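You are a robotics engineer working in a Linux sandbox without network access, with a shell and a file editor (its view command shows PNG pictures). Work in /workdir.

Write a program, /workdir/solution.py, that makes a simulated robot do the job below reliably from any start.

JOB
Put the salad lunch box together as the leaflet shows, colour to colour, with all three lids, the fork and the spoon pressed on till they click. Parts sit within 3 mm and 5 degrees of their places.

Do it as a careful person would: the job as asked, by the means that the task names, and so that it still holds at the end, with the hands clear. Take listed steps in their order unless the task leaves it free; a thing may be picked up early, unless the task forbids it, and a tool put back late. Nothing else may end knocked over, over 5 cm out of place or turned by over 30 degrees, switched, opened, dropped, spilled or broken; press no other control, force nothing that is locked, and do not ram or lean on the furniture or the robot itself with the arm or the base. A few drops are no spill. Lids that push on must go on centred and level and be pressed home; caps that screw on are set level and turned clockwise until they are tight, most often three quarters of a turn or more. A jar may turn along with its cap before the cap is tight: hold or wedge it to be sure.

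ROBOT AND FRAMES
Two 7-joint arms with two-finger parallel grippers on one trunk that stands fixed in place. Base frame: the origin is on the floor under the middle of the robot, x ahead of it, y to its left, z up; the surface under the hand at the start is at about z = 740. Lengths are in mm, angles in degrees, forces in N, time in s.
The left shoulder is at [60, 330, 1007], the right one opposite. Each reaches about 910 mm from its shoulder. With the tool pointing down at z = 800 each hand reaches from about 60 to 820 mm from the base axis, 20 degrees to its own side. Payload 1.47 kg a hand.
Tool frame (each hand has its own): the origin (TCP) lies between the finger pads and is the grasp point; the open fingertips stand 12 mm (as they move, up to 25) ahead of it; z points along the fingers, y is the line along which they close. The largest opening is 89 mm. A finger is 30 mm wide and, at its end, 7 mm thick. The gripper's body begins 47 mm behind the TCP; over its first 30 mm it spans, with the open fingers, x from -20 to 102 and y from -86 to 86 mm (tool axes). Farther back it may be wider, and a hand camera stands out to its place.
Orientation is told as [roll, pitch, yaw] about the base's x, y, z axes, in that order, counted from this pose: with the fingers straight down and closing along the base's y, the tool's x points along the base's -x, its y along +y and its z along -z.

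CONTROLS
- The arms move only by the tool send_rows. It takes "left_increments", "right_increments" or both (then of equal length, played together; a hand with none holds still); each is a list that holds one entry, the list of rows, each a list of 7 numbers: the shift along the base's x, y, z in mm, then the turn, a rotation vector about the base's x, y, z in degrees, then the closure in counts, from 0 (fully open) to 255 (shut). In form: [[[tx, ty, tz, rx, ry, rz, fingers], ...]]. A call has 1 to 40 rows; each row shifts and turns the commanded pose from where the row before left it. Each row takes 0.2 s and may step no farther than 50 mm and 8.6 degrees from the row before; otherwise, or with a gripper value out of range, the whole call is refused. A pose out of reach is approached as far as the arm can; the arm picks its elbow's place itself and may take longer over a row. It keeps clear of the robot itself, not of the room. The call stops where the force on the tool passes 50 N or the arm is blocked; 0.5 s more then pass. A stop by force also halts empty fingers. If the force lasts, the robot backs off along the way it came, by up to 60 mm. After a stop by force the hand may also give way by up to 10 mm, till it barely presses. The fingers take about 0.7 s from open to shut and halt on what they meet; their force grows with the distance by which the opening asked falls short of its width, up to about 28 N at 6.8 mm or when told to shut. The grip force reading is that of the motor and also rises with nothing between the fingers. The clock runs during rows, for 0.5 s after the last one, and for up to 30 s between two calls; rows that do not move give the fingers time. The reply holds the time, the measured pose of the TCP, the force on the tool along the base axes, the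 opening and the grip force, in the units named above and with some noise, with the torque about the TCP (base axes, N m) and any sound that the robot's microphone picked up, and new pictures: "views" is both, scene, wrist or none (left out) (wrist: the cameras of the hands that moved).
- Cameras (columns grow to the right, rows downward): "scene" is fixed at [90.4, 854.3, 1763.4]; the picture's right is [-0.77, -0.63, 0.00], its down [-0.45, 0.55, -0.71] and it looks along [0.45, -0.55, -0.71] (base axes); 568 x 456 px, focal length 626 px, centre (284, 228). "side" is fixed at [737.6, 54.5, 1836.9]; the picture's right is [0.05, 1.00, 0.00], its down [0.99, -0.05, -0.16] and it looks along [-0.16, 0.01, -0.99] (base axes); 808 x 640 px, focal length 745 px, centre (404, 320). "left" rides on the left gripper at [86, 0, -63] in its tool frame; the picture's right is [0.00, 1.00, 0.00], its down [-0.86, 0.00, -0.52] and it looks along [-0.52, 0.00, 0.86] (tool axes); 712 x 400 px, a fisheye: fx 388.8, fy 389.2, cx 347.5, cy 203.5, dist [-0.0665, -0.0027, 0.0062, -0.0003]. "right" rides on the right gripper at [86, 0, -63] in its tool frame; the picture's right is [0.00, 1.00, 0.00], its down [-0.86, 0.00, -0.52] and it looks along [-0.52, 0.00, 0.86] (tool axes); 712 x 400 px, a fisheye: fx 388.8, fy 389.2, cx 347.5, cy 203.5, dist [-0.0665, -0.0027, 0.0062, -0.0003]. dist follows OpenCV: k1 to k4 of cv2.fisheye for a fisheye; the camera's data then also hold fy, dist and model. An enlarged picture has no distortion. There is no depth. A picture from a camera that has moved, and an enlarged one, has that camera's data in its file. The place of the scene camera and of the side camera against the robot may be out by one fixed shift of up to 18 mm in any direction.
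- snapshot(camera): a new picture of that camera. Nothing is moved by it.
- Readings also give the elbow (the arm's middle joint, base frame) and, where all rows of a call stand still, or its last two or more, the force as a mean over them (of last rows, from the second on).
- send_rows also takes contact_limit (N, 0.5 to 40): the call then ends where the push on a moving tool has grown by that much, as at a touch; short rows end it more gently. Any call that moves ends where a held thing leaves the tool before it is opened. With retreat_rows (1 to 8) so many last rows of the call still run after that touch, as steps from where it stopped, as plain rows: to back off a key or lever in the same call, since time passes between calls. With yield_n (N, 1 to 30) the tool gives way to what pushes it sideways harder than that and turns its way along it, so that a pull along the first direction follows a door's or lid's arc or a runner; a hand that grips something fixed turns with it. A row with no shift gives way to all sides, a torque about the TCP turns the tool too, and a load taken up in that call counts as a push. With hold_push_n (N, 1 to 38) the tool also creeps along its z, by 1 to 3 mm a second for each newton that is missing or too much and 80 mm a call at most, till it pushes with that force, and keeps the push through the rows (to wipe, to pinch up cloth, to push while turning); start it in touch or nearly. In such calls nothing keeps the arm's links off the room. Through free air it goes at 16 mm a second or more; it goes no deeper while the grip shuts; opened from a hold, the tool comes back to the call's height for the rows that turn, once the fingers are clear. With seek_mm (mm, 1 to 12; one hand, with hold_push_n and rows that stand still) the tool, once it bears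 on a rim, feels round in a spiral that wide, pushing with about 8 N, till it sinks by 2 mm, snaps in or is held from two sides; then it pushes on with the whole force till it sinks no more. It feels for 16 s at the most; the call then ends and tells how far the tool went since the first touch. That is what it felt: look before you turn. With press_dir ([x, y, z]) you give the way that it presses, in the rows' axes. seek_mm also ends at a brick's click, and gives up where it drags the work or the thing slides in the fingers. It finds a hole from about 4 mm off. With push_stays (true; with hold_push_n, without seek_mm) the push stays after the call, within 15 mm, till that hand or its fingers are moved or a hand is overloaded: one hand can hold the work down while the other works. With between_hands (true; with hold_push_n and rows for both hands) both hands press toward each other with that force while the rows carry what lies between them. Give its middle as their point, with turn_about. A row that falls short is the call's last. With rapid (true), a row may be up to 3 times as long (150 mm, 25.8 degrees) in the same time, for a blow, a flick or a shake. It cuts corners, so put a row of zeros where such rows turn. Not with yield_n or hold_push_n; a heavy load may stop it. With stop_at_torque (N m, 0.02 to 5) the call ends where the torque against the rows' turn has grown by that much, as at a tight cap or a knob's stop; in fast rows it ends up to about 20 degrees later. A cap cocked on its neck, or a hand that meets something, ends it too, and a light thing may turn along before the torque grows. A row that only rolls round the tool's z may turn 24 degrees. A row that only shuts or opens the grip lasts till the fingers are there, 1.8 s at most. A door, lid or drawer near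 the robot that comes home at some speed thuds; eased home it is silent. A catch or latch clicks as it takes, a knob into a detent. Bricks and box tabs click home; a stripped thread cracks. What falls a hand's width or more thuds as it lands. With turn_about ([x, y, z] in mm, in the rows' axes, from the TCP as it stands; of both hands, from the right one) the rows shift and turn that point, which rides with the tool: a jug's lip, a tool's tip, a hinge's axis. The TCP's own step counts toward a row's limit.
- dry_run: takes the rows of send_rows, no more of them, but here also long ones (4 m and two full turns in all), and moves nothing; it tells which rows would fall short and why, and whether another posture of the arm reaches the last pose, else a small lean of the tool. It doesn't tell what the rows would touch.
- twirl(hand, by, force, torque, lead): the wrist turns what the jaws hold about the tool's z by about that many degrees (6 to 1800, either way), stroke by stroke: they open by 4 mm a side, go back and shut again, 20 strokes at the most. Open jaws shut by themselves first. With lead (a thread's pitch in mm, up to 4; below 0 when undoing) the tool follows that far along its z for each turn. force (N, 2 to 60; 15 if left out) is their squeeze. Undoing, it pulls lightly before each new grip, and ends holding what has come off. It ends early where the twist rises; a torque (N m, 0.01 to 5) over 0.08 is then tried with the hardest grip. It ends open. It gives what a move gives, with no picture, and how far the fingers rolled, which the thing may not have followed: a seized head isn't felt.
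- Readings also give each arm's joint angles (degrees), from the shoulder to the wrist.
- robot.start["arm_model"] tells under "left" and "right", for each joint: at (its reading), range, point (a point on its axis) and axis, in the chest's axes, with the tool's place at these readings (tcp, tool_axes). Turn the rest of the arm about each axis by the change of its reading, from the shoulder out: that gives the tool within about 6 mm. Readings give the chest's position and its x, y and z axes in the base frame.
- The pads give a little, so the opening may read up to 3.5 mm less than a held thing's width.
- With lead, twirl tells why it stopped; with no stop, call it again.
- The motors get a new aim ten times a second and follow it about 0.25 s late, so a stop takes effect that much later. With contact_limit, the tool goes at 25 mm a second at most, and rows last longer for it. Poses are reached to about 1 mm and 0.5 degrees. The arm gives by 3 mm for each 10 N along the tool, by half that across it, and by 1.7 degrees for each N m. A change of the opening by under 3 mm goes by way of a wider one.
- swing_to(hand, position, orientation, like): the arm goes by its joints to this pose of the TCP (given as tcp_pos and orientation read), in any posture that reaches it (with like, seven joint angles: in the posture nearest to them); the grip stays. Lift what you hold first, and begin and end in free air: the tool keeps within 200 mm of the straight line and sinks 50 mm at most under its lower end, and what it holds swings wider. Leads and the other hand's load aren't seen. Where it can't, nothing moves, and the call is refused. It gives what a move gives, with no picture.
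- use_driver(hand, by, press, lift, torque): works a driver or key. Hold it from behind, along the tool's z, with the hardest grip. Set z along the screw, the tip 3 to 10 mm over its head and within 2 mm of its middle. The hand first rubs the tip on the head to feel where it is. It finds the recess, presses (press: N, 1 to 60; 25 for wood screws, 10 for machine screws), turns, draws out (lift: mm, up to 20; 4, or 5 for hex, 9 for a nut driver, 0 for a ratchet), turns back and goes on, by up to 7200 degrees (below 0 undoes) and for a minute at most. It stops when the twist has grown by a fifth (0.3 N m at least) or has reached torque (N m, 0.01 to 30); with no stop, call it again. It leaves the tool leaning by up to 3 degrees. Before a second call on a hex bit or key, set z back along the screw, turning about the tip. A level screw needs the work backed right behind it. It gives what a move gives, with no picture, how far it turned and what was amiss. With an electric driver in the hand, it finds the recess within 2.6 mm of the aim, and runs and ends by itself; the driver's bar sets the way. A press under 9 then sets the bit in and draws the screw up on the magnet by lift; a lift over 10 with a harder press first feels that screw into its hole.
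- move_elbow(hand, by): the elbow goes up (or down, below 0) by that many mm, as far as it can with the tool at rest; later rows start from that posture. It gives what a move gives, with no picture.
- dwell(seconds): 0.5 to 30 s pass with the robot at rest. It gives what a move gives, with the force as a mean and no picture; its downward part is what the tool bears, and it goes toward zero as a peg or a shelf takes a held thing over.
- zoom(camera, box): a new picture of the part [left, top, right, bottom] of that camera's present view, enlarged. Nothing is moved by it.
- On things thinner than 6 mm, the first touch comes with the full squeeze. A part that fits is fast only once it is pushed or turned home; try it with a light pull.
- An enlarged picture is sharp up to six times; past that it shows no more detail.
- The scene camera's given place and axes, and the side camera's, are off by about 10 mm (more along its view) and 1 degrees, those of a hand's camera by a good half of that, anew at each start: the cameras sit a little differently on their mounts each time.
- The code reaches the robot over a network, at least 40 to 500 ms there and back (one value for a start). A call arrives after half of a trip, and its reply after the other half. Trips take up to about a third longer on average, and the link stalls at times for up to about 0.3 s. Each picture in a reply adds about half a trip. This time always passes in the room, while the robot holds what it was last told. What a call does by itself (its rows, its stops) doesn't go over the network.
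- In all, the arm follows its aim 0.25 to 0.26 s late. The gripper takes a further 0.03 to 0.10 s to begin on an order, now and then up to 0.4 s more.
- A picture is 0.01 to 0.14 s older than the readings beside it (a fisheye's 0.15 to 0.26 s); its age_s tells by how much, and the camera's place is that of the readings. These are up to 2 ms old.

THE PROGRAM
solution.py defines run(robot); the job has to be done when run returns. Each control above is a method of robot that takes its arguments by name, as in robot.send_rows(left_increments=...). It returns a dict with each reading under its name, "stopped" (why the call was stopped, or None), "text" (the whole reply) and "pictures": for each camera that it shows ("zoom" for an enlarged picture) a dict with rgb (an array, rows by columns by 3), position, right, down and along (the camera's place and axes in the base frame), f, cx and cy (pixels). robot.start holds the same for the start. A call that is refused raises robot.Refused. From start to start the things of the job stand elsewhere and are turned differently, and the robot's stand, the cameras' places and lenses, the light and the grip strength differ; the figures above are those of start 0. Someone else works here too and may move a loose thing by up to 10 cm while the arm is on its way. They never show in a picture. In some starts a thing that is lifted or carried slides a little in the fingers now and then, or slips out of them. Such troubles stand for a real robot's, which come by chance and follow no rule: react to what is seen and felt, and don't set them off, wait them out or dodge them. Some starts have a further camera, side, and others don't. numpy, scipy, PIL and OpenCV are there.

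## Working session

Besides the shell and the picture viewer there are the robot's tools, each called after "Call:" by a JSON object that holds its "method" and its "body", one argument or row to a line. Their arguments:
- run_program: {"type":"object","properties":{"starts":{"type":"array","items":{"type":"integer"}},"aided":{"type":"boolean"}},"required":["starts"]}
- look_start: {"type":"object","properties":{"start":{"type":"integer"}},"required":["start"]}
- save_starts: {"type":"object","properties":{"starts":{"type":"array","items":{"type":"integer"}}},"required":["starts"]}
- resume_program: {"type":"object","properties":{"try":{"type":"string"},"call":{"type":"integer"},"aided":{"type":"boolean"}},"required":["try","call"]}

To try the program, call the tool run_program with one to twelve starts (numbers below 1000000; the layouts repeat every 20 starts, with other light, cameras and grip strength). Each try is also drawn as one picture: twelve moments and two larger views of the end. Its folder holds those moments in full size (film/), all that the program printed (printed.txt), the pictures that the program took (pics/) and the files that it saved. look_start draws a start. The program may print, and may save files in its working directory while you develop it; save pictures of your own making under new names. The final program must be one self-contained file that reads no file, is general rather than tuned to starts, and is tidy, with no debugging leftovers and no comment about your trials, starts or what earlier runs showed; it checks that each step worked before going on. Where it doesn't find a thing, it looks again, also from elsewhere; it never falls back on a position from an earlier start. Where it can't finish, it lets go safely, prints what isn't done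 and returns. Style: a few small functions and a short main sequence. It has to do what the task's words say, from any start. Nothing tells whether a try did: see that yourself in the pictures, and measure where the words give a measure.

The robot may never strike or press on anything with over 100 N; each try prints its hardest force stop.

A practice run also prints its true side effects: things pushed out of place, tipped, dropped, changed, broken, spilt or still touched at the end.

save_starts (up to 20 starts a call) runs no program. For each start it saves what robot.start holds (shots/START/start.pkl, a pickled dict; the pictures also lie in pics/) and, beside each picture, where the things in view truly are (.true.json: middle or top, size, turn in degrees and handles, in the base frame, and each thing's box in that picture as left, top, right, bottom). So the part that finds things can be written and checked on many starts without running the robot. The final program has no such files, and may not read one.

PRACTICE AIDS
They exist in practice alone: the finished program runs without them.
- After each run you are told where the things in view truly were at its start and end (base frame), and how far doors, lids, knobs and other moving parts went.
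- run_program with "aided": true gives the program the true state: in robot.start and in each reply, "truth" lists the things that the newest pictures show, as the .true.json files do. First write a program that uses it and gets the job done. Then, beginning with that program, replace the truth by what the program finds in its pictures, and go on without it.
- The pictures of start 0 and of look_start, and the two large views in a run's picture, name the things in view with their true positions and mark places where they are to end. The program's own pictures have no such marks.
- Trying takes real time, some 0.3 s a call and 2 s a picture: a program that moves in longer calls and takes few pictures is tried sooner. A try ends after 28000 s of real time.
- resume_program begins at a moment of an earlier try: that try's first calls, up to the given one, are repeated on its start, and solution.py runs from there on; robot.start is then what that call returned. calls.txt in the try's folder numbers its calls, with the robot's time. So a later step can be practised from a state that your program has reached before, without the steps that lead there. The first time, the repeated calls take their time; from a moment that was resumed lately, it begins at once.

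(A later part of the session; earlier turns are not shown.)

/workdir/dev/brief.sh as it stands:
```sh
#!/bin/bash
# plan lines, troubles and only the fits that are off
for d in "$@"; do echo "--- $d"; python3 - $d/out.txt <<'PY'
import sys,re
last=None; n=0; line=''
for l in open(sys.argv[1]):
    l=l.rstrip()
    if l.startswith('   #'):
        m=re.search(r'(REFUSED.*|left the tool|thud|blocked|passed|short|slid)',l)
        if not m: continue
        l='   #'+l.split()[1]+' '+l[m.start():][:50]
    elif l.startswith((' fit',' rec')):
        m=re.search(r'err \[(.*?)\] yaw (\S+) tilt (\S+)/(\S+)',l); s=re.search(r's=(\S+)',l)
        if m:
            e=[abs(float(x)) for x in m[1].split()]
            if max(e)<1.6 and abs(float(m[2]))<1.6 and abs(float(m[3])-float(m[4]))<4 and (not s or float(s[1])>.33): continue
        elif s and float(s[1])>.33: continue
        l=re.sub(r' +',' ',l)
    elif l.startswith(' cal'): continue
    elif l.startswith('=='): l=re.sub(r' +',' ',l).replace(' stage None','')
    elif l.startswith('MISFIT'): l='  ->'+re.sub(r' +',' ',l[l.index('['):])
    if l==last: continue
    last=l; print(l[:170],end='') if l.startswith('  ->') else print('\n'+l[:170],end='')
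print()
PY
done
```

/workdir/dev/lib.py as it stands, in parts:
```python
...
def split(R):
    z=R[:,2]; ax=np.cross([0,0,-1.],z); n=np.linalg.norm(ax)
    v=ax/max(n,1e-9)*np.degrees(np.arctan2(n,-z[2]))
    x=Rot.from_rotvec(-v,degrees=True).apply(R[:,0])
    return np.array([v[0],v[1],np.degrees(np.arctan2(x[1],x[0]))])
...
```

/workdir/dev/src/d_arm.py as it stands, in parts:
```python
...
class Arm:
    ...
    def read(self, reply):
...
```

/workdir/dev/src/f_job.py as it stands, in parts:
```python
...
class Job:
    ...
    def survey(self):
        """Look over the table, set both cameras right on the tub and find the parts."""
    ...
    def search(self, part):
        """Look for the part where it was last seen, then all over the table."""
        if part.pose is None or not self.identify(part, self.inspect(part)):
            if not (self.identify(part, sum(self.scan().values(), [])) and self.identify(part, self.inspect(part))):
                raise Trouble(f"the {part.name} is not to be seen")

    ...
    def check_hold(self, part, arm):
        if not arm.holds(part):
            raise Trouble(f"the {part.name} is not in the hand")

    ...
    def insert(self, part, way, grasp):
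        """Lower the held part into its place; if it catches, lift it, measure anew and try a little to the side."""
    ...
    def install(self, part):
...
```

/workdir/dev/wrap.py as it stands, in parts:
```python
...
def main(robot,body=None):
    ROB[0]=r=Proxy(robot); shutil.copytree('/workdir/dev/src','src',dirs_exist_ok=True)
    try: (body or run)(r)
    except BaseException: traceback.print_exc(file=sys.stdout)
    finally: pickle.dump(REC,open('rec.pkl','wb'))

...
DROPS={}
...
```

```bash
cd /workdir/runs; grep -n -A22 '== box lid' 022_start127/out.txt | sed -E 's/ q \[[^]]*\]//' | cut -c1-190 | sed -n '5,14p;70,92p'; for d in 01[5-7]_* 022_*; do echo $d $(grep -E 'is not in the hand' $d/out.txt | sed 's/the //; s/ is not in the hand/,/') '|' $(python3 - $d <<'EOF'
import sys,re
for l in open(sys.argv[1]+'/out.txt'):
    m=re.match(r' fit\d+ (.*?) v\[\d+, \d+\] s=\S+ d=\[(.*?)\]',l)
    if m and m[1]!='tub':
        d=list(map(float,m[2].split()))
        if d[2]<-2: print(m[1],d[2],end='; ')
EOF
); done
```

```text
506- fit78 box lid v[118] s=0.67 d=[ 0.1 -0.6 -0.2  0.  -0.1 -0. ] err [-0.7 -0.1 -0.7] yaw -0.2 tilt 0.1/0
507-   # 523 send r 826.3 [621.0, -273.1, 939.9] [0.3, 50.1, -86.1] F [-0.18, -0.04, -0.03] M [0.02, 0.01, 0.0] w 35.3 0.0  
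508-   # 524 send r 827.7 [621.5, -274.0, 901.2] [0.0, 49.8, -85.9] F [-0.2, 0.17, -0.26] M [-0.03, 0.01, 0.0] w 35.3 0.1  
509-   # 525 send r 831.9 [621.6, -270.9, 822.1] [-0.1, 49.9, -86.4] F [0.07, 0.13, -0.28] M [-0.01, 0.0, -0.02] w 35.3 0.0 {'contact_limit': 5} 
510- fit79 box lid v[119] s=0.63 d=[-0.1  0.1 -0.2  0.  -0.   0. ] err [-0.6 -0.  -0.9] yaw -0.2 tilt 0.2/0
511-   # 527 send r 833.8 [620.6, -273.2, 819.9] [-0.1, 49.9, -86.4] F [-0.02, -0.1, 0.01] M [0.03, 0.01, 0.05] w 35.3 0.1  
512-   # 528 send r 836.8 [620.5, -274.2, 792.6] [-0.2, 49.9, -86.0] F [0.24, 0.35, -0.18] M [-0.04, -0.05, 0.02] w 35.3 0.1 {'contact_limit': 4} 
513-   # 529 send r 838.2 [620.6, -274.3, 792.8] [0.0, 49.9, -85.9] F [0.21, 0.08, 0.13] M [0.15, -0.07, 0.01] w 14.2 22.0  
514-   # 530 send r 840.6 [621.2, -273.5, 902.4] [-0.1, 49.9, -85.9] F [0.0, 0.6, -0.3] M [0.0, -0.04, 0.0] w 0.0 17.4  heard: thud
515-   # 531 send r 841.8 [621.2, -273.5, 902.3] [-0.1, 49.9, -85.9] F [0.03, -0.24, -0.05] M [-0.02, 0.04, 0.02] w 24.0 0.1  
571- rec86 box lid [ 623. -262.  751.   -0.   -1.  -86.] err [-0.6 -0.4 -0.6] yaw 0.4 tilt 0.7/0 1.1s
572:== box lid right cost 38 lean 50 put [0. 0. 0. 0.]
573-   # 589 send r 928.1 [595.6, -174.1, 997.7] [20.6, 14.1, -167.1] F [0.08, 0.14, 0.13] M [0.0, 0.0, 0.0] w 88.8 0.0  
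574-   # 590 swin r 931.7 [624.2, -269.3, 940.0] [0.1, 49.9, -85.5] F [0.2, 0.1, 0.6] M [-0.01, 0.01, 0.04] w 88.8 0.0  
575-   # 591 send r 932.7 [624.0, -269.3, 939.8] [0.0, 49.8, -85.6] F [0.2, 0.11, -0.14] M [-0.04, 0.01, 0.01] w 88.8 0.1  
576- fit87 box lid v[133] s=0.67 d=[-0.2 -0.1 -0.2  0.  -0.1 -0.1] err [-0.7 -0.  -0.8] yaw 0.3 tilt 0.1/0
577-   # 593 send r 934.5 [624.1, -269.4, 939.8] [0.0, 49.8, -85.6] F [0.01, -0.07, 0.07] M [-0.02, 0.03, 0.01] w 35.4 0.1  
578-   # 594 send r 935.8 [625.4, -269.0, 900.5] [0.0, 49.8, -85.6] F [0.56, -0.07, -0.19] M [-0.01, 0.0, 0.01] w 35.4 0.0  
579-   # 595 send r 940.0 [622.2, -268.9, 823.2] [0.3, 50.3, -85.4] F [-0.18, 0.09, -0.48] M [-0.02, -0.02, -0.02] w 35.4 0.2 {'contact_limit': 5} 
580- fit88 box lid v[134] s=0.64 d=[ 0.1 -0.1 -0.2  0.  -0.   0. ] err [-0.9 -0.2 -0.9] yaw 0.4 tilt 0.1/0
581-   # 597 send r 941.8 [623.6, -269.1, 819.6] [0.0, 49.8, -85.6] F [-0.2, 0.17, -0.12] M [0.0, -0.01, -0.01] w 35.4 0.0  
582-   # 598 send r 944.8 [623.6, -269.7, 790.8] [0.0, 49.8, -85.6] F [0.17, -0.11, 0.06] M [-0.02, -0.01, -0.02] w 35.4 0.0 {'contact_limit': 4} 
583-   # 599 send r 946.2 [623.6, -269.7, 790.9] [-0.1, 49.8, -85.6] F [0.01, -0.15, 0.17] M [-0.15, -0.01, 0.02] w 14.0 22.2  
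584-   # 600 send r 948.6 [624.0, -270.2, 900.4] [0.0, 49.8, -85.6] F [-0.1, 0.7, -1.1] M [-0.03, 0.0, 0.03] w 14.0 22.3  
585-   # 601 send r 952.6 [728.0, 104.1, 899.1] [0.3, 50.2, -89.6] F [-0.05, 0.22, -1.23] M [-0.02, -0.04, 0.01] w 14.0 21.9  
586- fit89 box lid v[135, 136] s=0.40 d=[-0.2 -0.6  0.2 -0.1  0.4  0. ] err [-0.5 -0.1  0.5] yaw 0.2 tilt 0.6/0
587- fit90 tub v[135, 136] s=0.27 d=[ 0.2 -0.3 -0.  -0.   0.  -0. ] err [ 0.5  0.  -0.5] yaw 0.1 tilt 0.0/0
588-   # 604 send r 955.4 [727.9, 104.4, 900.2] [-0.1, 49.7, -90.3] F [0.1, 0.13, -1.35] M [-0.02, -0.02, -0.02] w 14.0 22.1  
589-   # 605 send r 957.9 [726.9, 104.1, 863.7] [0.1, 49.7, -89.7] F [0.24, 0.13, -1.48] M [0.0, 0.01, 0.03] w 14.0 21.8 {'contact_limit': 4} 
590-   # 606 send r 959.1 [727.4, 103.1, 862.4] [0.1, 49.7, -89.7] F [-0.34, 0.02, -1.55] M [-0.03, 0.01, -0.04] w 14.0 22.1  
591-   # 607 send r 960.3 [728.0, 104.0, 862.1] [-0.2, 49.2, -90.5] F [0.12, -0.26, -1.52] M [-0.02, -0.02, -0.03] w 14.0 22.0  
592-   # 608 send r 961.5 [728.1, 103.2, 862.5] [0.1, 49.6, -89.7] F [0.11, -0.14, -1.57] M [0.0, 0.03, 0.01] w 14.0 21.5  
593-   # 609 send r 963.7 [728.0, 103.4, 850.6] [-0.4, 49.6, -90.1] F [0.0, 1.2, -0.6] M [0.04, 0.01, 0.04] w 14.0 22.1 {'contact_limit': 5} stopped in row 8 (right hand): LIMIT
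015_start2 |
015_start21 | box lid -3.3;
015_start25 |
015_start31 short divider, | freezer pack -2.8;
015_start33 |
015_start39 |
016_start47 |
016_start49 |
016_start50 |
016_start54 |
016_start58 | spoon -3.2;
016_start59 |
017_start45 |
017_start46 | drain grid -4.5; short divider -3.6;
017_start47 | long divider -2.8;
017_start51 short divider, | drain grid -5.1; spoon -5.1; fork -2.9;
017_start54 | crouton pot -3.5; long divider -2.5;
017_start59 | box lid -2.2;
022_start121 box lid, |
022_start122 |
022_start125 |
022_start126 freezer pack, long divider, |
022_start127 box lid, box lid, box lid, |
022_start129 |
022_start130 freezer pack, | box lid -9.1;
022_start131 |
022_start133 |
022_start134 freezer pack, | drain grid -3.4;
022_start138 long divider, long divider, | short divider -2.4;
022_start139 | drain grid -6.4;
```

```bash
cd /workdir/dev; cat >> wrap.py <<'EOF'
def dropping(shares,chance=1):
    """every part is let go once on the way, at one of these shares of it"""
    def body(r):
        dice=np.random.default_rng(int(r.start['pictures']['scene']['rgb'].sum())); job=Job(r); job.survey()
        for part in job.parts:
            DROPS.clear()
            if dice.random()<chance: DROPS[part.name]=[float(dice.choice(shares))]
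            try: job.install(part)
            except Trouble as e: print('FAILED',e); break
    return lambda robot:main(robot,body)
EOF
cat > ../solution.py <<'EOF'
import sys; sys.path.insert(0,'/workdir/dev')
from wrap import *
run=dropping([0])
EOF
```

```text
(no output)
```

Call:
{"method": "run_program", "body": {
  "starts": [140,142,143,148,152,153],
  "aided": true
}}

```text
start 140: the program ran to its end; ended at 752 s after 411 calls; force stops 0; side effects: none; picture: runs/023_start140/film.png
truly, at the start (base frame, mm): freezer pack middle [752.0, 282.0, 761.0], turned 0.0 degrees; freezer pack middle [735.0, 384.0, 761.0], turned -160.0 degrees; drain grid middle [557.0, 412.0, 765.0], turned 34.0 degrees; long divider middle [729.0, -50.0, 778.0], turned -90.0 degrees; short divider middle [717.0, 477.0, 778.0], turned 0.0 degrees; dressing pot middle [447.0, 238.0, 762.0], turned -23.0 degrees; crouton pot middle [602.0, 228.0, 774.0], turned 104.0 degrees; dressing lid middle [429.0, 72.0, 747.0], turned 62.0 degrees; crouton lid middle [461.0, -18.0, 747.0], turned 59.0 degrees; lunch box lid middle [667.0, -286.0, 767.0], turned 152.0 degrees; lunch fork middle [529.0, 149.0, 764.0], turned -90.0 degrees; lunch spoon middle [529.0, -31.0, 764.0], turned -90.0 degrees; lunch board middle [667.0, 112.0, 759.0], turned -90.0 degrees; lunch tub middle [727.0, 112.0, 785.0], turned -90.0 degrees
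truly, at the end (base frame, mm): freezer pack middle [694.0, 153.0, 765.0], turned -90.0 degrees; freezer pack middle [761.0, 155.0, 765.0], turned 90.0 degrees; drain grid middle [728.0, 155.0, 787.0], turned -90.0 degrees; long divider middle [729.0, -50.0, 778.0], turned -90.0 degrees; short divider middle [717.0, 477.0, 778.0], turned 0.0 degrees; dressing pot middle [447.0, 238.0, 762.0], turned -23.0 degrees; crouton pot middle [612.0, 180.0, 773.0], turned 118.0 degrees; dressing lid middle [429.0, 72.0, 747.0], turned 62.0 degrees; crouton lid middle [461.0, -18.0, 747.0], turned 59.0 degrees; lunch box lid middle [667.0, -286.0, 767.0], turned 152.0 degrees; lunch fork middle [529.0, 149.0, 764.0], turned -90.0 degrees; lunch spoon middle [529.0, -31.0, 764.0], turned -90.0 degrees; lunch tub middle [727.0, 112.0, 785.0], turned -90.0 degrees; lunch board middle [667.0, 112.0, 759.0], turned -90.0 degrees; lunch leaflet middle [952.0, 118.0, 873.0], turned -89.0 degrees

start 142: the program ran to its end; ended at 1719 s after 1044 calls; force stops 0; side effects: none; picture: runs/023_start142/film.png
truly, at the start (base frame, mm): freezer pack middle [702.0, 282.0, 761.0], turned 0.0 degrees; freezer pack middle [702.0, 364.0, 761.0], turned 0.0 degrees; drain grid middle [539.0, 474.0, 765.0], turned -19.0 degrees; long divider middle [679.0, -49.0, 778.0], turned -90.0 degrees; short divider middle [667.0, 477.0, 778.0], turned 0.0 degrees; dressing pot middle [710.0, 432.0, 774.0], turned -167.0 degrees; crouton pot middle [428.0, 159.0, 762.0], turned -81.0 degrees; dressing lid middle [388.0, 43.0, 747.0], turned -38.0 degrees; crouton lid middle [484.0, 293.0, 759.0], turned 159.0 degrees; lunch box lid middle [623.0, -281.0, 767.0],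 turned 147.0 degrees; lunch fork middle [479.0, 149.0, 764.0], turned -90.0 degrees; lunch spoon middle [479.0, -30.0, 764.0], turned -90.0 degrees; lunch board middle [617.0, 112.0, 759.0], turned -90.0 degrees; lunch tub middle [677.0, 112.0, 785.0], turned -90.0 degrees
truly, at the end (base frame, mm): freezer pack middle [643.0, 153.0, 765.0], turned -90.0 degrees; freezer pack middle [710.0, 153.0, 765.0], turned -90.0 degrees; drain grid middle [678.0, 155.0, 787.0], turned -90.0 degrees; long divider middle [678.0, -60.0, 780.0], turned -90.0 degrees; short divider middle [667.0, 477.0, 778.0], turned 0.0 degrees; dressing pot middle [639.0, 43.0, 778.0], turned 146.0 degrees; crouton pot middle [718.0, 44.0, 778.0], turned -88.0 degrees; dressing lid middle [639.0, 43.0, 797.0], turned -43.0 degrees; crouton lid middle [718.0, 44.0, 797.0], turned 36.0 degrees; lunch box lid middle [623.0, -281.0, 767.0], turned 147.0 degrees; lunch fork middle [479.0, 150.0, 764.0], turned -90.0 degrees; lunch spoon middle [479.0, -30.0, 764.0], turned -90.0 degrees; lunch tub middle [677.0, 111.0, 785.0], turned -90.0 degrees; lunch board middle [617.0, 112.0, 759.0], turned -90.0 degrees; lunch leaflet middle [907.0, 69.0, 873.0], turned -91.0 degrees

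start 143: the program ran to its end; ended at 1449 s after 922 calls; force stops 0; side effects: none; picture: runs/023_start143/film.png
truly, at the start (base frame, mm): freezer pack middle [702.0, 182.0, 761.0], turned 0.0 degrees; freezer pack middle [702.0, 264.0, 761.0], turned 0.0 degrees; drain grid middle [506.0, 327.0, 765.0], turned -175.0 degrees; long divider middle [679.0, -150.0, 778.0], turned -90.0 degrees; short divider middle [667.0, 377.0, 778.0], turned 0.0 degrees; dressing pot middle [409.0, -89.0, 762.0], turned 54.0 degrees; crouton pot middle [412.0, 109.0, 762.0], turned 28.0 degrees; dressing lid middle [549.0, 157.0, 759.0], turned -4.0 degrees; crouton lid middle [542.0, -88.0, 759.0], turned -90.0 degrees; lunch box lid middle [632.0, -347.0, 767.0], turned -32.0 degrees; lunch fork middle [479.0, 49.0, 764.0], turned -90.0 degrees; lunch spoon middle [479.0, -131.0, 764.0], turned -90.0 degrees; lunch board middle [617.0, 12.0, 759.0], turned -90.0 degrees; lunch tub middle [677.0, 12.0, 785.0], turned -90.0 degrees
truly, at the end (base frame, mm): freezer pack middle [711.0, 54.0, 765.0], turned -90.0 degrees; freezer pack middle [644.0, 53.0, 765.0], turned -90.0 degrees; drain grid middle [678.0, 56.0, 787.0], turned 90.0 degrees; long divider middle [677.0, -17.0, 782.0], turned -90.0 degrees; short divider middle [677.0, -55.0, 782.0], turned -180.0 degrees; dressing pot middle [638.0, -55.0, 778.0], turned 62.0 degrees; crouton pot middle [718.0, -56.0, 778.0], turned -108.0 degrees; dressing lid middle [638.0, -55.0, 797.0], turned -32.0 degrees; crouton lid middle [718.0, -56.0, 797.0], turned -72.0 degrees; lunch box lid middle [678.0, 12.0, 827.0], turned -90.0 degrees; lunch fork middle [632.0, 5.0, 833.0], turned -90.0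 degrees; lunch spoon middle [723.0, 5.0, 833.0], turned -90.0 degrees; lunch tub middle [678.0, 12.0, 785.0], turned -90.0 degrees; lunch board middle [617.0, 12.0, 759.0], turned -90.0 degrees; lunch leaflet middle [900.0, 111.0, 873.0], turned -90.0 degrees

start 148: the program ran to its end; ended at 1497 s after 1019 calls; force stops 0; side effects: none; picture: runs/023_start148/film.png
truly, at the start (base frame, mm): freezer pack middle [695.0, 254.0, 761.0], turned 52.0 degrees; freezer pack middle [544.0, 255.0, 761.0], turned -16.0 degrees; drain grid middle [553.0, 447.0, 765.0], turned -75.0 degrees; long divider middle [679.0, -100.0, 778.0], turned -90.0 degrees; short divider middle [667.0, 427.0, 778.0], turned 0.0 degrees; dressing pot middle [407.0, 236.0, 762.0], turned -169.0 degrees; crouton pot middle [406.0, -86.0, 762.0], turned -37.0 degrees; dressing lid middle [560.0, -92.0, 759.0], turned 176.0 degrees; crouton lid middle [470.0, -204.0, 759.0], turned -163.0 degrees; lunch box lid middle [646.0, -353.0, 767.0], turned -70.0 degrees; lunch fork middle [479.0, 99.0, 764.0], turned -90.0 degrees; lunch spoon middle [479.0, -81.0, 764.0], turned -90.0 degrees; lunch board middle [617.0, 62.0, 759.0], turned -90.0 degrees; lunch tub middle [677.0, 62.0, 785.0], turned -90.0 degrees
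truly, at the end (base frame, mm): freezer pack middle [643.0, 103.0, 765.0], turned -90.0 degrees; freezer pack middle [711.0, 103.0, 765.0], turned -90.0 degrees; drain grid middle [676.0, 105.0, 787.0], turned -90.0 degrees; long divider middle [677.0, 32.0, 782.0], turned -90.0 degrees; short divider middle [677.0, -6.0, 782.0], turned 180.0 degrees; dressing pot middle [637.0, -6.0, 778.0], turned 151.0 degrees; crouton pot middle [717.0, -6.0, 778.0], turned 27.0 degrees; dressing lid middle [637.0, -6.0, 797.0], turned -168.0 degrees; crouton lid middle [717.0, -6.0, 797.0], turned -63.0 degrees; lunch box lid middle [677.0, 62.0, 827.0], turned -90.0 degrees; lunch fork middle [631.0, 54.0, 833.0], turned -90.0 degrees; lunch spoon middle [723.0, 54.0, 833.0], turned -90.0 degrees; lunch tub middle [677.0, 62.0, 785.0], turned -90.0 degrees; lunch board middle [616.0, 62.0, 759.0], turned -90.0 degrees; lunch leaflet middle [901.0, 76.0, 873.0], turned -90.0 degrees

start 152: the program ran to its end; ended at 1632 s after 936 calls; force stops 0; side effects: none; picture: runs/023_start152/film.png
truly, at the start (base frame, mm): freezer pack middle [702.0, 282.0, 761.0], turned 0.0 degrees; freezer pack middle [555.0, 287.0, 761.0], turned 9.0 degrees; drain grid middle [540.0, 429.0, 765.0], turned -131.0 degrees; long divider middle [679.0, -50.0, 778.0], turned -90.0 degrees; short divider middle [667.0, 477.0, 778.0], turned 0.0 degrees; dressing pot middle [426.0, 192.0, 762.0], turned -163.0 degrees; crouton pot middle [416.0, 68.0, 762.0], turned -27.0 degrees; dressing lid middle [554.0, 96.0, 759.0], turned -170.0 degrees; crouton lid middle [399.0, -43.0, 747.0], turned -49.0 degrees; lunch box lid middle [637.0, -235.0, 767.0], turned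 111.0 degrees; lunch fork middle [479.0, 149.0, 764.0], turned -90.0 degrees; lunch spoon middle [479.0, -31.0, 764.0], turned -90.0 degrees; lunch board middle [617.0, 112.0, 759.0], turned -90.0 degrees; lunch tub middle [677.0, 112.0, 785.0], turned -90.0 degrees
truly, at the end (base frame, mm): freezer pack middle [644.0, 154.0, 765.0], turned -90.0 degrees; freezer pack middle [711.0, 152.0, 765.0], turned -90.0 degrees; drain grid middle [677.0, 155.0, 787.0], turned 90.0 degrees; long divider middle [678.0, 83.0, 782.0], turned -90.0 degrees; short divider middle [677.0, 45.0, 782.0], turned -180.0 degrees; dressing pot middle [638.0, 44.0, 778.0], turned 171.0 degrees; crouton pot middle [718.0, 44.0, 778.0], turned 18.0 degrees; dressing lid middle [638.0, 44.0, 797.0], turned 152.0 degrees; crouton lid middle [718.0, 44.0, 797.0], turned -81.0 degrees; lunch box lid middle [678.0, 111.0, 827.0], turned -90.0 degrees; lunch fork middle [479.0, 149.0, 764.0], turned -90.0 degrees; lunch spoon middle [466.0, -21.0, 756.0], turned -141.0 degrees; lunch board middle [617.0, 112.0, 759.0], turned -90.0 degrees; lunch tub middle [678.0, 111.0, 785.0], turned -90.0 degrees; lunch leaflet middle [904.0, 117.0, 873.0], turned -91.0 degrees

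start 153: the program ran to its end; ended at 932 s after 522 calls; force stops 0; side effects: none; picture: runs/023_start153/film.png
truly, at the start (base frame, mm): freezer pack middle [752.0, 132.0, 761.0], turned 0.0 degrees; freezer pack middle [733.0, 223.0, 761.0], turned -14.0 degrees; drain grid middle [570.0, 286.0, 765.0], turned 38.0 degrees; long divider middle [729.0, -200.0, 778.0], turned -90.0 degrees; short divider middle [717.0, 327.0, 778.0], turned 0.0 degrees; dressing pot middle [606.0, 133.0, 774.0], turned 25.0 degrees; crouton pot middle [450.0, 45.0, 762.0], turned -61.0 degrees; dressing lid middle [452.0, -54.0, 747.0], turned -139.0 degrees; crouton lid middle [592.0, -389.0, 759.0], turned 152.0 degrees; lunch box lid middle [725.0, -369.0, 767.0], turned 91.0 degrees; lunch fork middle [529.0, -1.0, 764.0], turned -90.0 degrees; lunch spoon middle [529.0, -181.0, 764.0], turned -90.0 degrees; lunch board middle [667.0, -38.0, 759.0], turned -90.0 degrees; lunch tub middle [727.0, -38.0, 785.0], turned -90.0 degrees
truly, at the end (base frame, mm): freezer pack middle [693.0, 3.0, 765.0], turned -90.0 degrees; freezer pack middle [760.0, 3.0, 765.0], turned -90.0 degrees; drain grid middle [727.0, 5.0, 787.0], turned -90.0 degrees; long divider middle [729.0, -200.0, 778.0], turned -90.0 degrees; short divider middle [717.0, 327.0, 778.0], turned 0.0 degrees; dressing pot middle [606.0, 133.0, 774.0], turned 25.0 degrees; crouton pot middle [330.0, 45.0, 762.0], turned -125.0 degrees; dressing lid middle [452.0, -54.0, 747.0], turned -139.0 degrees; crouton lid middle [592.0, -389.0, 759.0], turned 152.0 degrees; lunch box lid middle [725.0, -369.0, 767.0], turned 91.0 degrees; lunch fork middle [529.0, -1.0, 764.0], turned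 -90.0 degrees; lunch spoon middle [529.0, -181.0, 764.0], turned -90.0 degrees; red striped towel middle [655.0, 581.0, 759.0], its own corners [[630.0, 669.0, 753.0], [564.0, 549.0, 741.0], [642.0, 473.0, 742.0], [828.0, 621.0, 742.0]], 31% lying open; lunch board middle [667.0, -38.0, 759.0], turned -90.0 degrees; green napkin middle [400.0, 633.0, 760.0], its own corners [[421.0, 618.0, 740.0], [383.0, 512.0, 741.0], [446.0, 593.0, 751.0], [382.0, 777.0, 741.0]], 18% lying open; lunch tub middle [727.0, -38.0, 785.0], turned -90.0 degrees
```

```bash
cd /workdir/dev; for s in 140 142 152 153; do echo "--- $s"; n=$(grep -n DROPPED ../runs/023_start$s/out.txt | tail -1 | cut -d: -f1); mkdir -p /tmp/t; tail -n +$n ../runs/023_start$s/out.txt > /tmp/t/out.txt; ./brief.sh /tmp/t | cut -c1-140 | head -24; done
```

```text
--- 140
--- /tmp/t

== DROPPED crouton pot 0.0
the crouton pot is not in the hand
there is no way to take the crouton pot
FAILED the crouton pot is not in its place
--- 142
--- /tmp/t

== DROPPED long divider 0.0
the long divider is not in the hand
 rec89 long divider None 0.1s
 rec90 long divider [682. -71. 753. 8. 0. 0.] PLATE [([678.0, -60.0, 780.0], -90.0, 25)] 0.3s
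 fit91 long divider v[142] s=0.31 d=[-1.8 0.3 0. -0. -0. -0. ] PLATE [([678.0, -60.0, 780.0], -90.0, 25)]
 fit92 long divider v[143] s=0.22 d=[-3.2 0.1 0. -0. 0. 0. ] PLATE [([678.0, -60.0, 780.0], -90.0, 25)]
the long divider is no longer where it was
 rec93 long divider [677. -50. 757. 21. -0. 0.] err [-0.8 -2.5 1. ] yaw 0.0 tilt 20.7/25 1.2s
 rec94 long divider None 0.1s
 rec95 long divider [680. -70. 751. 13. -0. 0.] PLATE [([678.0, -60.0, 780.0], -90.0, 25)] 0.3s
there is no way to take the long divider
 rec96 long divider [677. -47. 759. 25. -0. 0.] err [-0.9 -0.9 2.2] yaw 0.1 tilt 24.8/25 1.2s
 rec97 long divider None 0.1s
 rec98 long divider [679. -71. 752. 13. 0. 0.] PLATE [([678.0, -60.0, 780.0], -90.0, 25)] 0.3s
 fit99 long divider v[174] s=0.33 d=[ 0.5 0.2 0. -0. -0. -0. ] PLATE [([678.0, -60.0, 780.0], -90.0, 25)]
 fit100 long divider v[175] s=0.20 d=[ 2.6 -0. -0. -0. 0. -0. ] PLATE [([678.0, -60.0, 780.0], -90.0, 25)]
the long divider is no longer where it was
   #807 REFUSED it found no way there; nothing moved
 rec101 long divider [677. -47. 758. 25. -0. 0.] err [-1. -1.3 1.9] yaw 0.0 tilt 24.8/25 1.1s
 rec102 long divider None 0.1s
 rec103 long divider [679. -71. 751. 13. 0. 0.] PLATE [([678.0, -60.0, 780.0], -90.0, 25)] 0.3s
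 fit104 long divider v[191] s=0.33 d=[ 1.2 0.4 0. -0. 0. 0. ] PLATE [([678.0, -60.0, 780.0], -90.0, 25)]
--- 152
--- /tmp/t

== DROPPED spoon 0.0
the spoon is not in the hand
 rec117 spoon [ 466. -21. 749. 4. 2. -141.] err [-0.3 -0.1 -2.8] yaw -0.0 tilt 4.7/180 0.3s
there is no way to take the spoon
 rec118 spoon [ 466. -20. 749. -1. 0. -141.] err [ 0.4 0.9 -2.7] yaw 0.5 tilt 0.9/180 0.3s
there is no way to take the spoon
 rec119 spoon [ 466. -21. 749. 4. 1. -141.] err [ 0.2 0.3 -3.3] yaw 0.3 tilt 4.3/180 0.3s
there is no way to take the spoon
 rec120 spoon [ 467. -21. 749. 4. 0. -141.] err [ 0.4 0.6 -2.6] yaw 0.4 tilt 4.2/180 0.3s
there is no way to take the spoon
 rec121 spoon [ 467. -21. 749. 4. 0. -141.] err [ 0.4 0.4 -2.9] yaw 0.4 tilt 3.5/180 0.3s
there is no way to take the spoon
 rec122 spoon [ 466. -21. 749. 1. 0. -141.] err [ 0.2 0.4 -3.1] yaw 0.4 tilt 1.4/180 0.3s
there is no way to take the spoon
 rec123 spoon [ 466. -21. 749. 0. 1. -140.] err [-0.2 0.1 -2.9] yaw 0.5 tilt 1.2/180 0.3s
there is no way to take the spoon
FAILED the spoon is not in its place
--- 153
--- /tmp/t

== DROPPED crouton pot 0.0
the crouton pot is not in the hand
 rec46 crouton pot [ 331. 48. 738. -2. 6. -109.] err [ 1.1 0.5 -2. ] yaw 0.0 tilt 6.2/180 1.8s
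== crouton pot left cost 27 lean 40 put [ 0. 0. 0. -30.]
 fit47 crouton pot v[77] s=0.26 d=[ 0.6 0.8 -0. 0. -0. -0.8] err [ 0.3 1. -2. ] yaw 0.0 tilt 6.2/180
 fit48 crouton pot v[78] s=0.24 d=[ 1.1 -0.1 -0.1 0. -0. -0.1] err [-0.6 0.3 -2.2] yaw 0.0 tilt 6.1/180
the crouton pot is no longer where it was
 rec49 crouton pot [330. 44. 734. 2. 1. 134.] err [ 0.6 -0.5 -5.8] yaw 0.0 tilt 2.7/180 1.8s
== crouton pot right cost 27 lean 20 put [ 0. 0. 0. 45.]
 fit50 crouton pot v[82] s=0.23 d=[ 2.3 1.8 0. -0. -0.2 0.6] err [-2.1 0.6 -5.8] yaw 0.0 tilt 0.2/180
the crouton pot is no longer where it was
 rec51 crouton pot [331. 47. 734. -2. -5. 73.] err [-0.1 0.3 -5.9] yaw 0.0 tilt 5.3/180 8.0s
== crouton pot left cost 28 lean 40 put [ 0. 0. 0. -30.]
 fit52 crouton pot v[86] s=0.26 d=[ 1.2 1.6 0. -0. -0. -0.6] err [-0.6 2.3 -5.7] yaw 0.0 tilt 5.3/180
 fit53 crouton pot v[87] s=0.25 d=[ 0.3 1.3 0. -0. 0. -0.1] err [-0.1 1. -5.7] yaw 0.0 tilt 5.3/180
the crouton pot is no longer where it was
 rec54 crouton pot [330. 43. 735. 2. 0. 133.] err [ 0.7 -1. -5.3] yaw 0.0 tilt 2.3/180 1.9s
== crouton pot right cost 27 lean 20 put [ 0. 0. 0. 45.]
 fit55 crouton pot v[91] s=0.21 d=[ 3. 1.8 0. -0. -0.2 0.2] err [-2.3 0.3 -5.3] yaw 0.0 tilt 0.2/180
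the crouton pot is no longer where it was
 rec56 crouton pot None 6.5s
 rec57 crouton pot None 10.6s
```

```bash
cd /workdir/runs; python3 - <<'EOF'
import glob,re
for f in sorted(glob.glob('0*/out.txt')):
    cur=None; prev=''; L=open(f).read().split('\n')
    for i,l in enumerate(L):
        if l.startswith('=='): cur=l[:40]
        if ('left the tool' in l or 'thud' in l) and not any('DROPPED' in x for x in L[i:i+4]):
            print(f[:13],cur,re.search(r'#\s*\d+ \S+ \S \S+ \[.*?\]',l)[0] if re.search(r'#\s*\d+ \S+ \S \S+ \[.*?\]',l) else l[:60])
EOF
for s in 140 142 143 148 152 153; do echo "--- $s"; grep -A14 DROPPED 023_start$s/out.txt | grep -E '^ rec' | grep -v None | sed -E 's/ +/ /g' | cut -c1-110 | grep -v -E 'tilt [0-9.]+/[0-3] '; done
```

```text
008_start2/ou == short divider l cost 15 lean 10 spot  # 205 send l 338.5 [676.4, 47.6, 907.3]
009_start3/ou == freezer pack l cost 17 lean 0 spot 0  # 14 send l 35.3 [706.1, 265.2, 829.9]
012_start2/ou == freezer pack left cost 26 lean 0 put  # 75 send l 118.2 [687.1, 365.4, 799.8]
012_start2/ou == freezer pack left cost 21 lean 10 put # 178 send l 278.5 [700.9, 281.5, 799.3]
014_start29/o == short divider left cost 36 lean 40 pu # 481 send l 709.2 [717.1, 370.6, 926.5]
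014_start6/ou == box lid right cost 7 lean 0 put [0. 0 # 517 send r 733.4 [628.7, -227.6, 899.6]
014_start6/ou == box lid right cost 38 lean 50 put [0. # 644 send r 947.2 [405.3, -247.0, 897.6]
015_start31/o == short divider left cost 34 lean 40 pu # 483 send l 744.6 [720.4, 246.6, 926.6]
017_start51/o == short divider left cost 45 lean 40 pu # 483 send l 777.0 [717.1, 369.2, 916.7]
019_start62/o None # 29 send r 267.2 [660.8, -108.3, 878.7]
022_start121/ == box lid left cost 68 lean 30 put [0.  # 509 send l 821.8 [635.0, -208.5, 896.7]
022_start126/ == freezer pack left cost 28 lean 10 put # 107 send l 191.2 [747.6, 284.4, 893.7]
022_start126/ == long divider right cost 17 lean 30 pu # 438 send r 738.7 [723.2, -54.6, 917.3]
022_start127/ == box lid right cost 38 lean 50 put [0. # 530 send r 840.6 [621.2, -273.5, 902.4]
022_start127/ == box lid right cost 38 lean 50 put [0. # 553 send r 875.9 [620.4, -271.5, 902.4]
022_start127/ == box lid right cost 38 lean 50 put [0. # 576 send r 911.2 [621.5, -271.6, 901.5]
022_start130/ == freezer pack left cost 32 lean 0 put  # 157 send l 296.2 [646.8, 176.3, 891.1]
022_start134/ == freezer pack left cost 18 lean 0 put  # 172 send l 320.5 [674.2, 360.0, 891.6]
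023_start142/ == dressing pot left cost 3 lean 0 put [ # 403 send l 703.4 [710.7, 431.8, 912.0]
--- 140
 rec49 crouton pot [ 607. 202. 772. -34. 87. -111.] err [0.1 0.2 0.2] yaw 0.0 tilt 87.5/87 1.8s
--- 142
 rec46 crouton pot [ 437. 157. 747. 2. 21. -174.] err [-0.4 0.4 0.2] yaw 0.0 tilt 20.7/21 3.0s
 rec90 long divider [682. -71. 753. 8. 0. 0.] PLATE [([678.0, -60.0, 780.0], -90.0, 25)] 0.3s
--- 143
 rec46 crouton pot [393. 230. 760. -35. 86. 65.] err [-0. 0.2 0.3] yaw 0.0 tilt 86.4/87 3.3s
 rec86 long divider [ 679. -151. 752. -11. -0. -0.] err [-0.3 -1.3 -0. ] yaw -0.0 tilt 10.9/9 0.4s
 rec94 short divider [668. 377. 752. -8. 0. 90.] err [ 0.1 0.2 -0.1] yaw -0.1 tilt 8.4/9 0.2s
--- 148
 rec46 crouton pot [ 397. 90. 759. -24. 86. -112.] err [-0.8 0.2 -0.6] yaw 0.0 tilt 86.6/87 3.3s
 rec56 dressing pot [403. 204. 760. 34. 86. -62.] err [0.3 0. 0.3] yaw 0.0 tilt 86.4/87 1.7s
 rec87 long divider [ 677. -122. 753. 8. 0. 0.] PLATE [([678.0, -111.0, 780.0], -90.0, 27)] 0.4s
 rec103 short divider [668. 425. 752. -9. 1. 90.] err [-0. -0.9 -0.3] yaw 0.0 tilt 8.9/9 0.3s
--- 152
 rec49 crouton pot [ 414. 39. 760. -12. 87. -105.] err [-1. -0.7 -0.2] yaw 0.0 tilt 87.0/87 3.6s
 rec89 long divider [678. -51. 752. -11. -0. 0.] err [-0.5 -1.4 -0.4] yaw 0.0 tilt 10.8/9 0.4s
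 rec99 short divider [666. 480. 752. 8. 0. 90.] err [-0.4 -0.4 -0.4] yaw -0.2 tilt 8.4/9 0.2s
 rec117 spoon [ 466. -21. 749. 4. 2. -141.] err [-0.3 -0.1 -2.8] yaw -0.0 tilt 4.7/180 0.3s
--- 153
 rec46 crouton pot [ 331. 48. 738. -2. 6. -109.] err [ 1.1 0.5 -2. ] yaw 0.0 tilt 6.2/180 1.8s
```

```bash
cd /workdir/dev; cat pv.py | head -20; python3 - <<'EOF'
import pickle
for s,ks in ((140,[49,-1]),(142,[90]),(152,[114,117]),(153,[46])):
    r=pickle.load(open(f'/workdir/runs/023_start{s}/rec.pkl','rb'))
    print(s,[(r['fits'][k]['name'],r['fits'][k]['views']) for k in ks])
EOF
grep -A40 'DROPPED crouton pot' ../runs/023_start140/out.txt | grep -v '^   #' | head
```

```text
exec(open('/workdir/dev/replay.py').read())
size=int(sys.argv[1]); ims=[]
for a in sys.argv[3:]:
    n,ids=a.split(':'); r=Run(n.replace('_','_start'))
    for i in ids.split(','): ims.append(cv2.resize(np.clip(r.view(int(i)).rgb[...,::-1],0,255).astype(np.uint8),(size,size),interpolation=cv2.INTER_AREA))
sheet(ims,int(sys.argv[2]))
140 [('crouton pot', [79, 80, 81]), ('crouton pot', [97, 98, 99])]
142 [('long divider', [139, 140, 141])]
152 [('spoon', [175, 176, 177]), ('spoon', [180, 181, 182])]
153 [('crouton pot', [74, 75, 76])]
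== DROPPED crouton pot 0.0
the crouton pot is not in the hand
 rec49 crouton pot [ 607.  202.  772.  -34.   87. -111.] err [0.1 0.2 0.2] yaw 0.0 tilt 87.5/87 1.8s
there is no way to take the crouton pot
 rec50 crouton pot [607. 201. 772.  39.  86. -37.] err [ 0.1 -0.2 -0.2] yaw 0.0 tilt 86.8/87 1.4s
there is no way to take the crouton pot
 rec51 crouton pot [607. 201. 772.  26.  86. -50.] err [ 0.5 -0.   0.1] yaw 0.0 tilt 86.4/87 1.6s
there is no way to take the crouton pot
 rec52 crouton pot [607. 201. 772.  -6.  87. -82.] err [ 0.2 -0.   0.3] yaw 0.0 tilt 86.6/87 1.8s
there is no way to take the crouton pot
```

```bash
cd /workdir/dev; python3 pv.py 400 3 023_140:80 023_142:140 023_153:75 023_152:176,181,180
```

```text
(no output)
```

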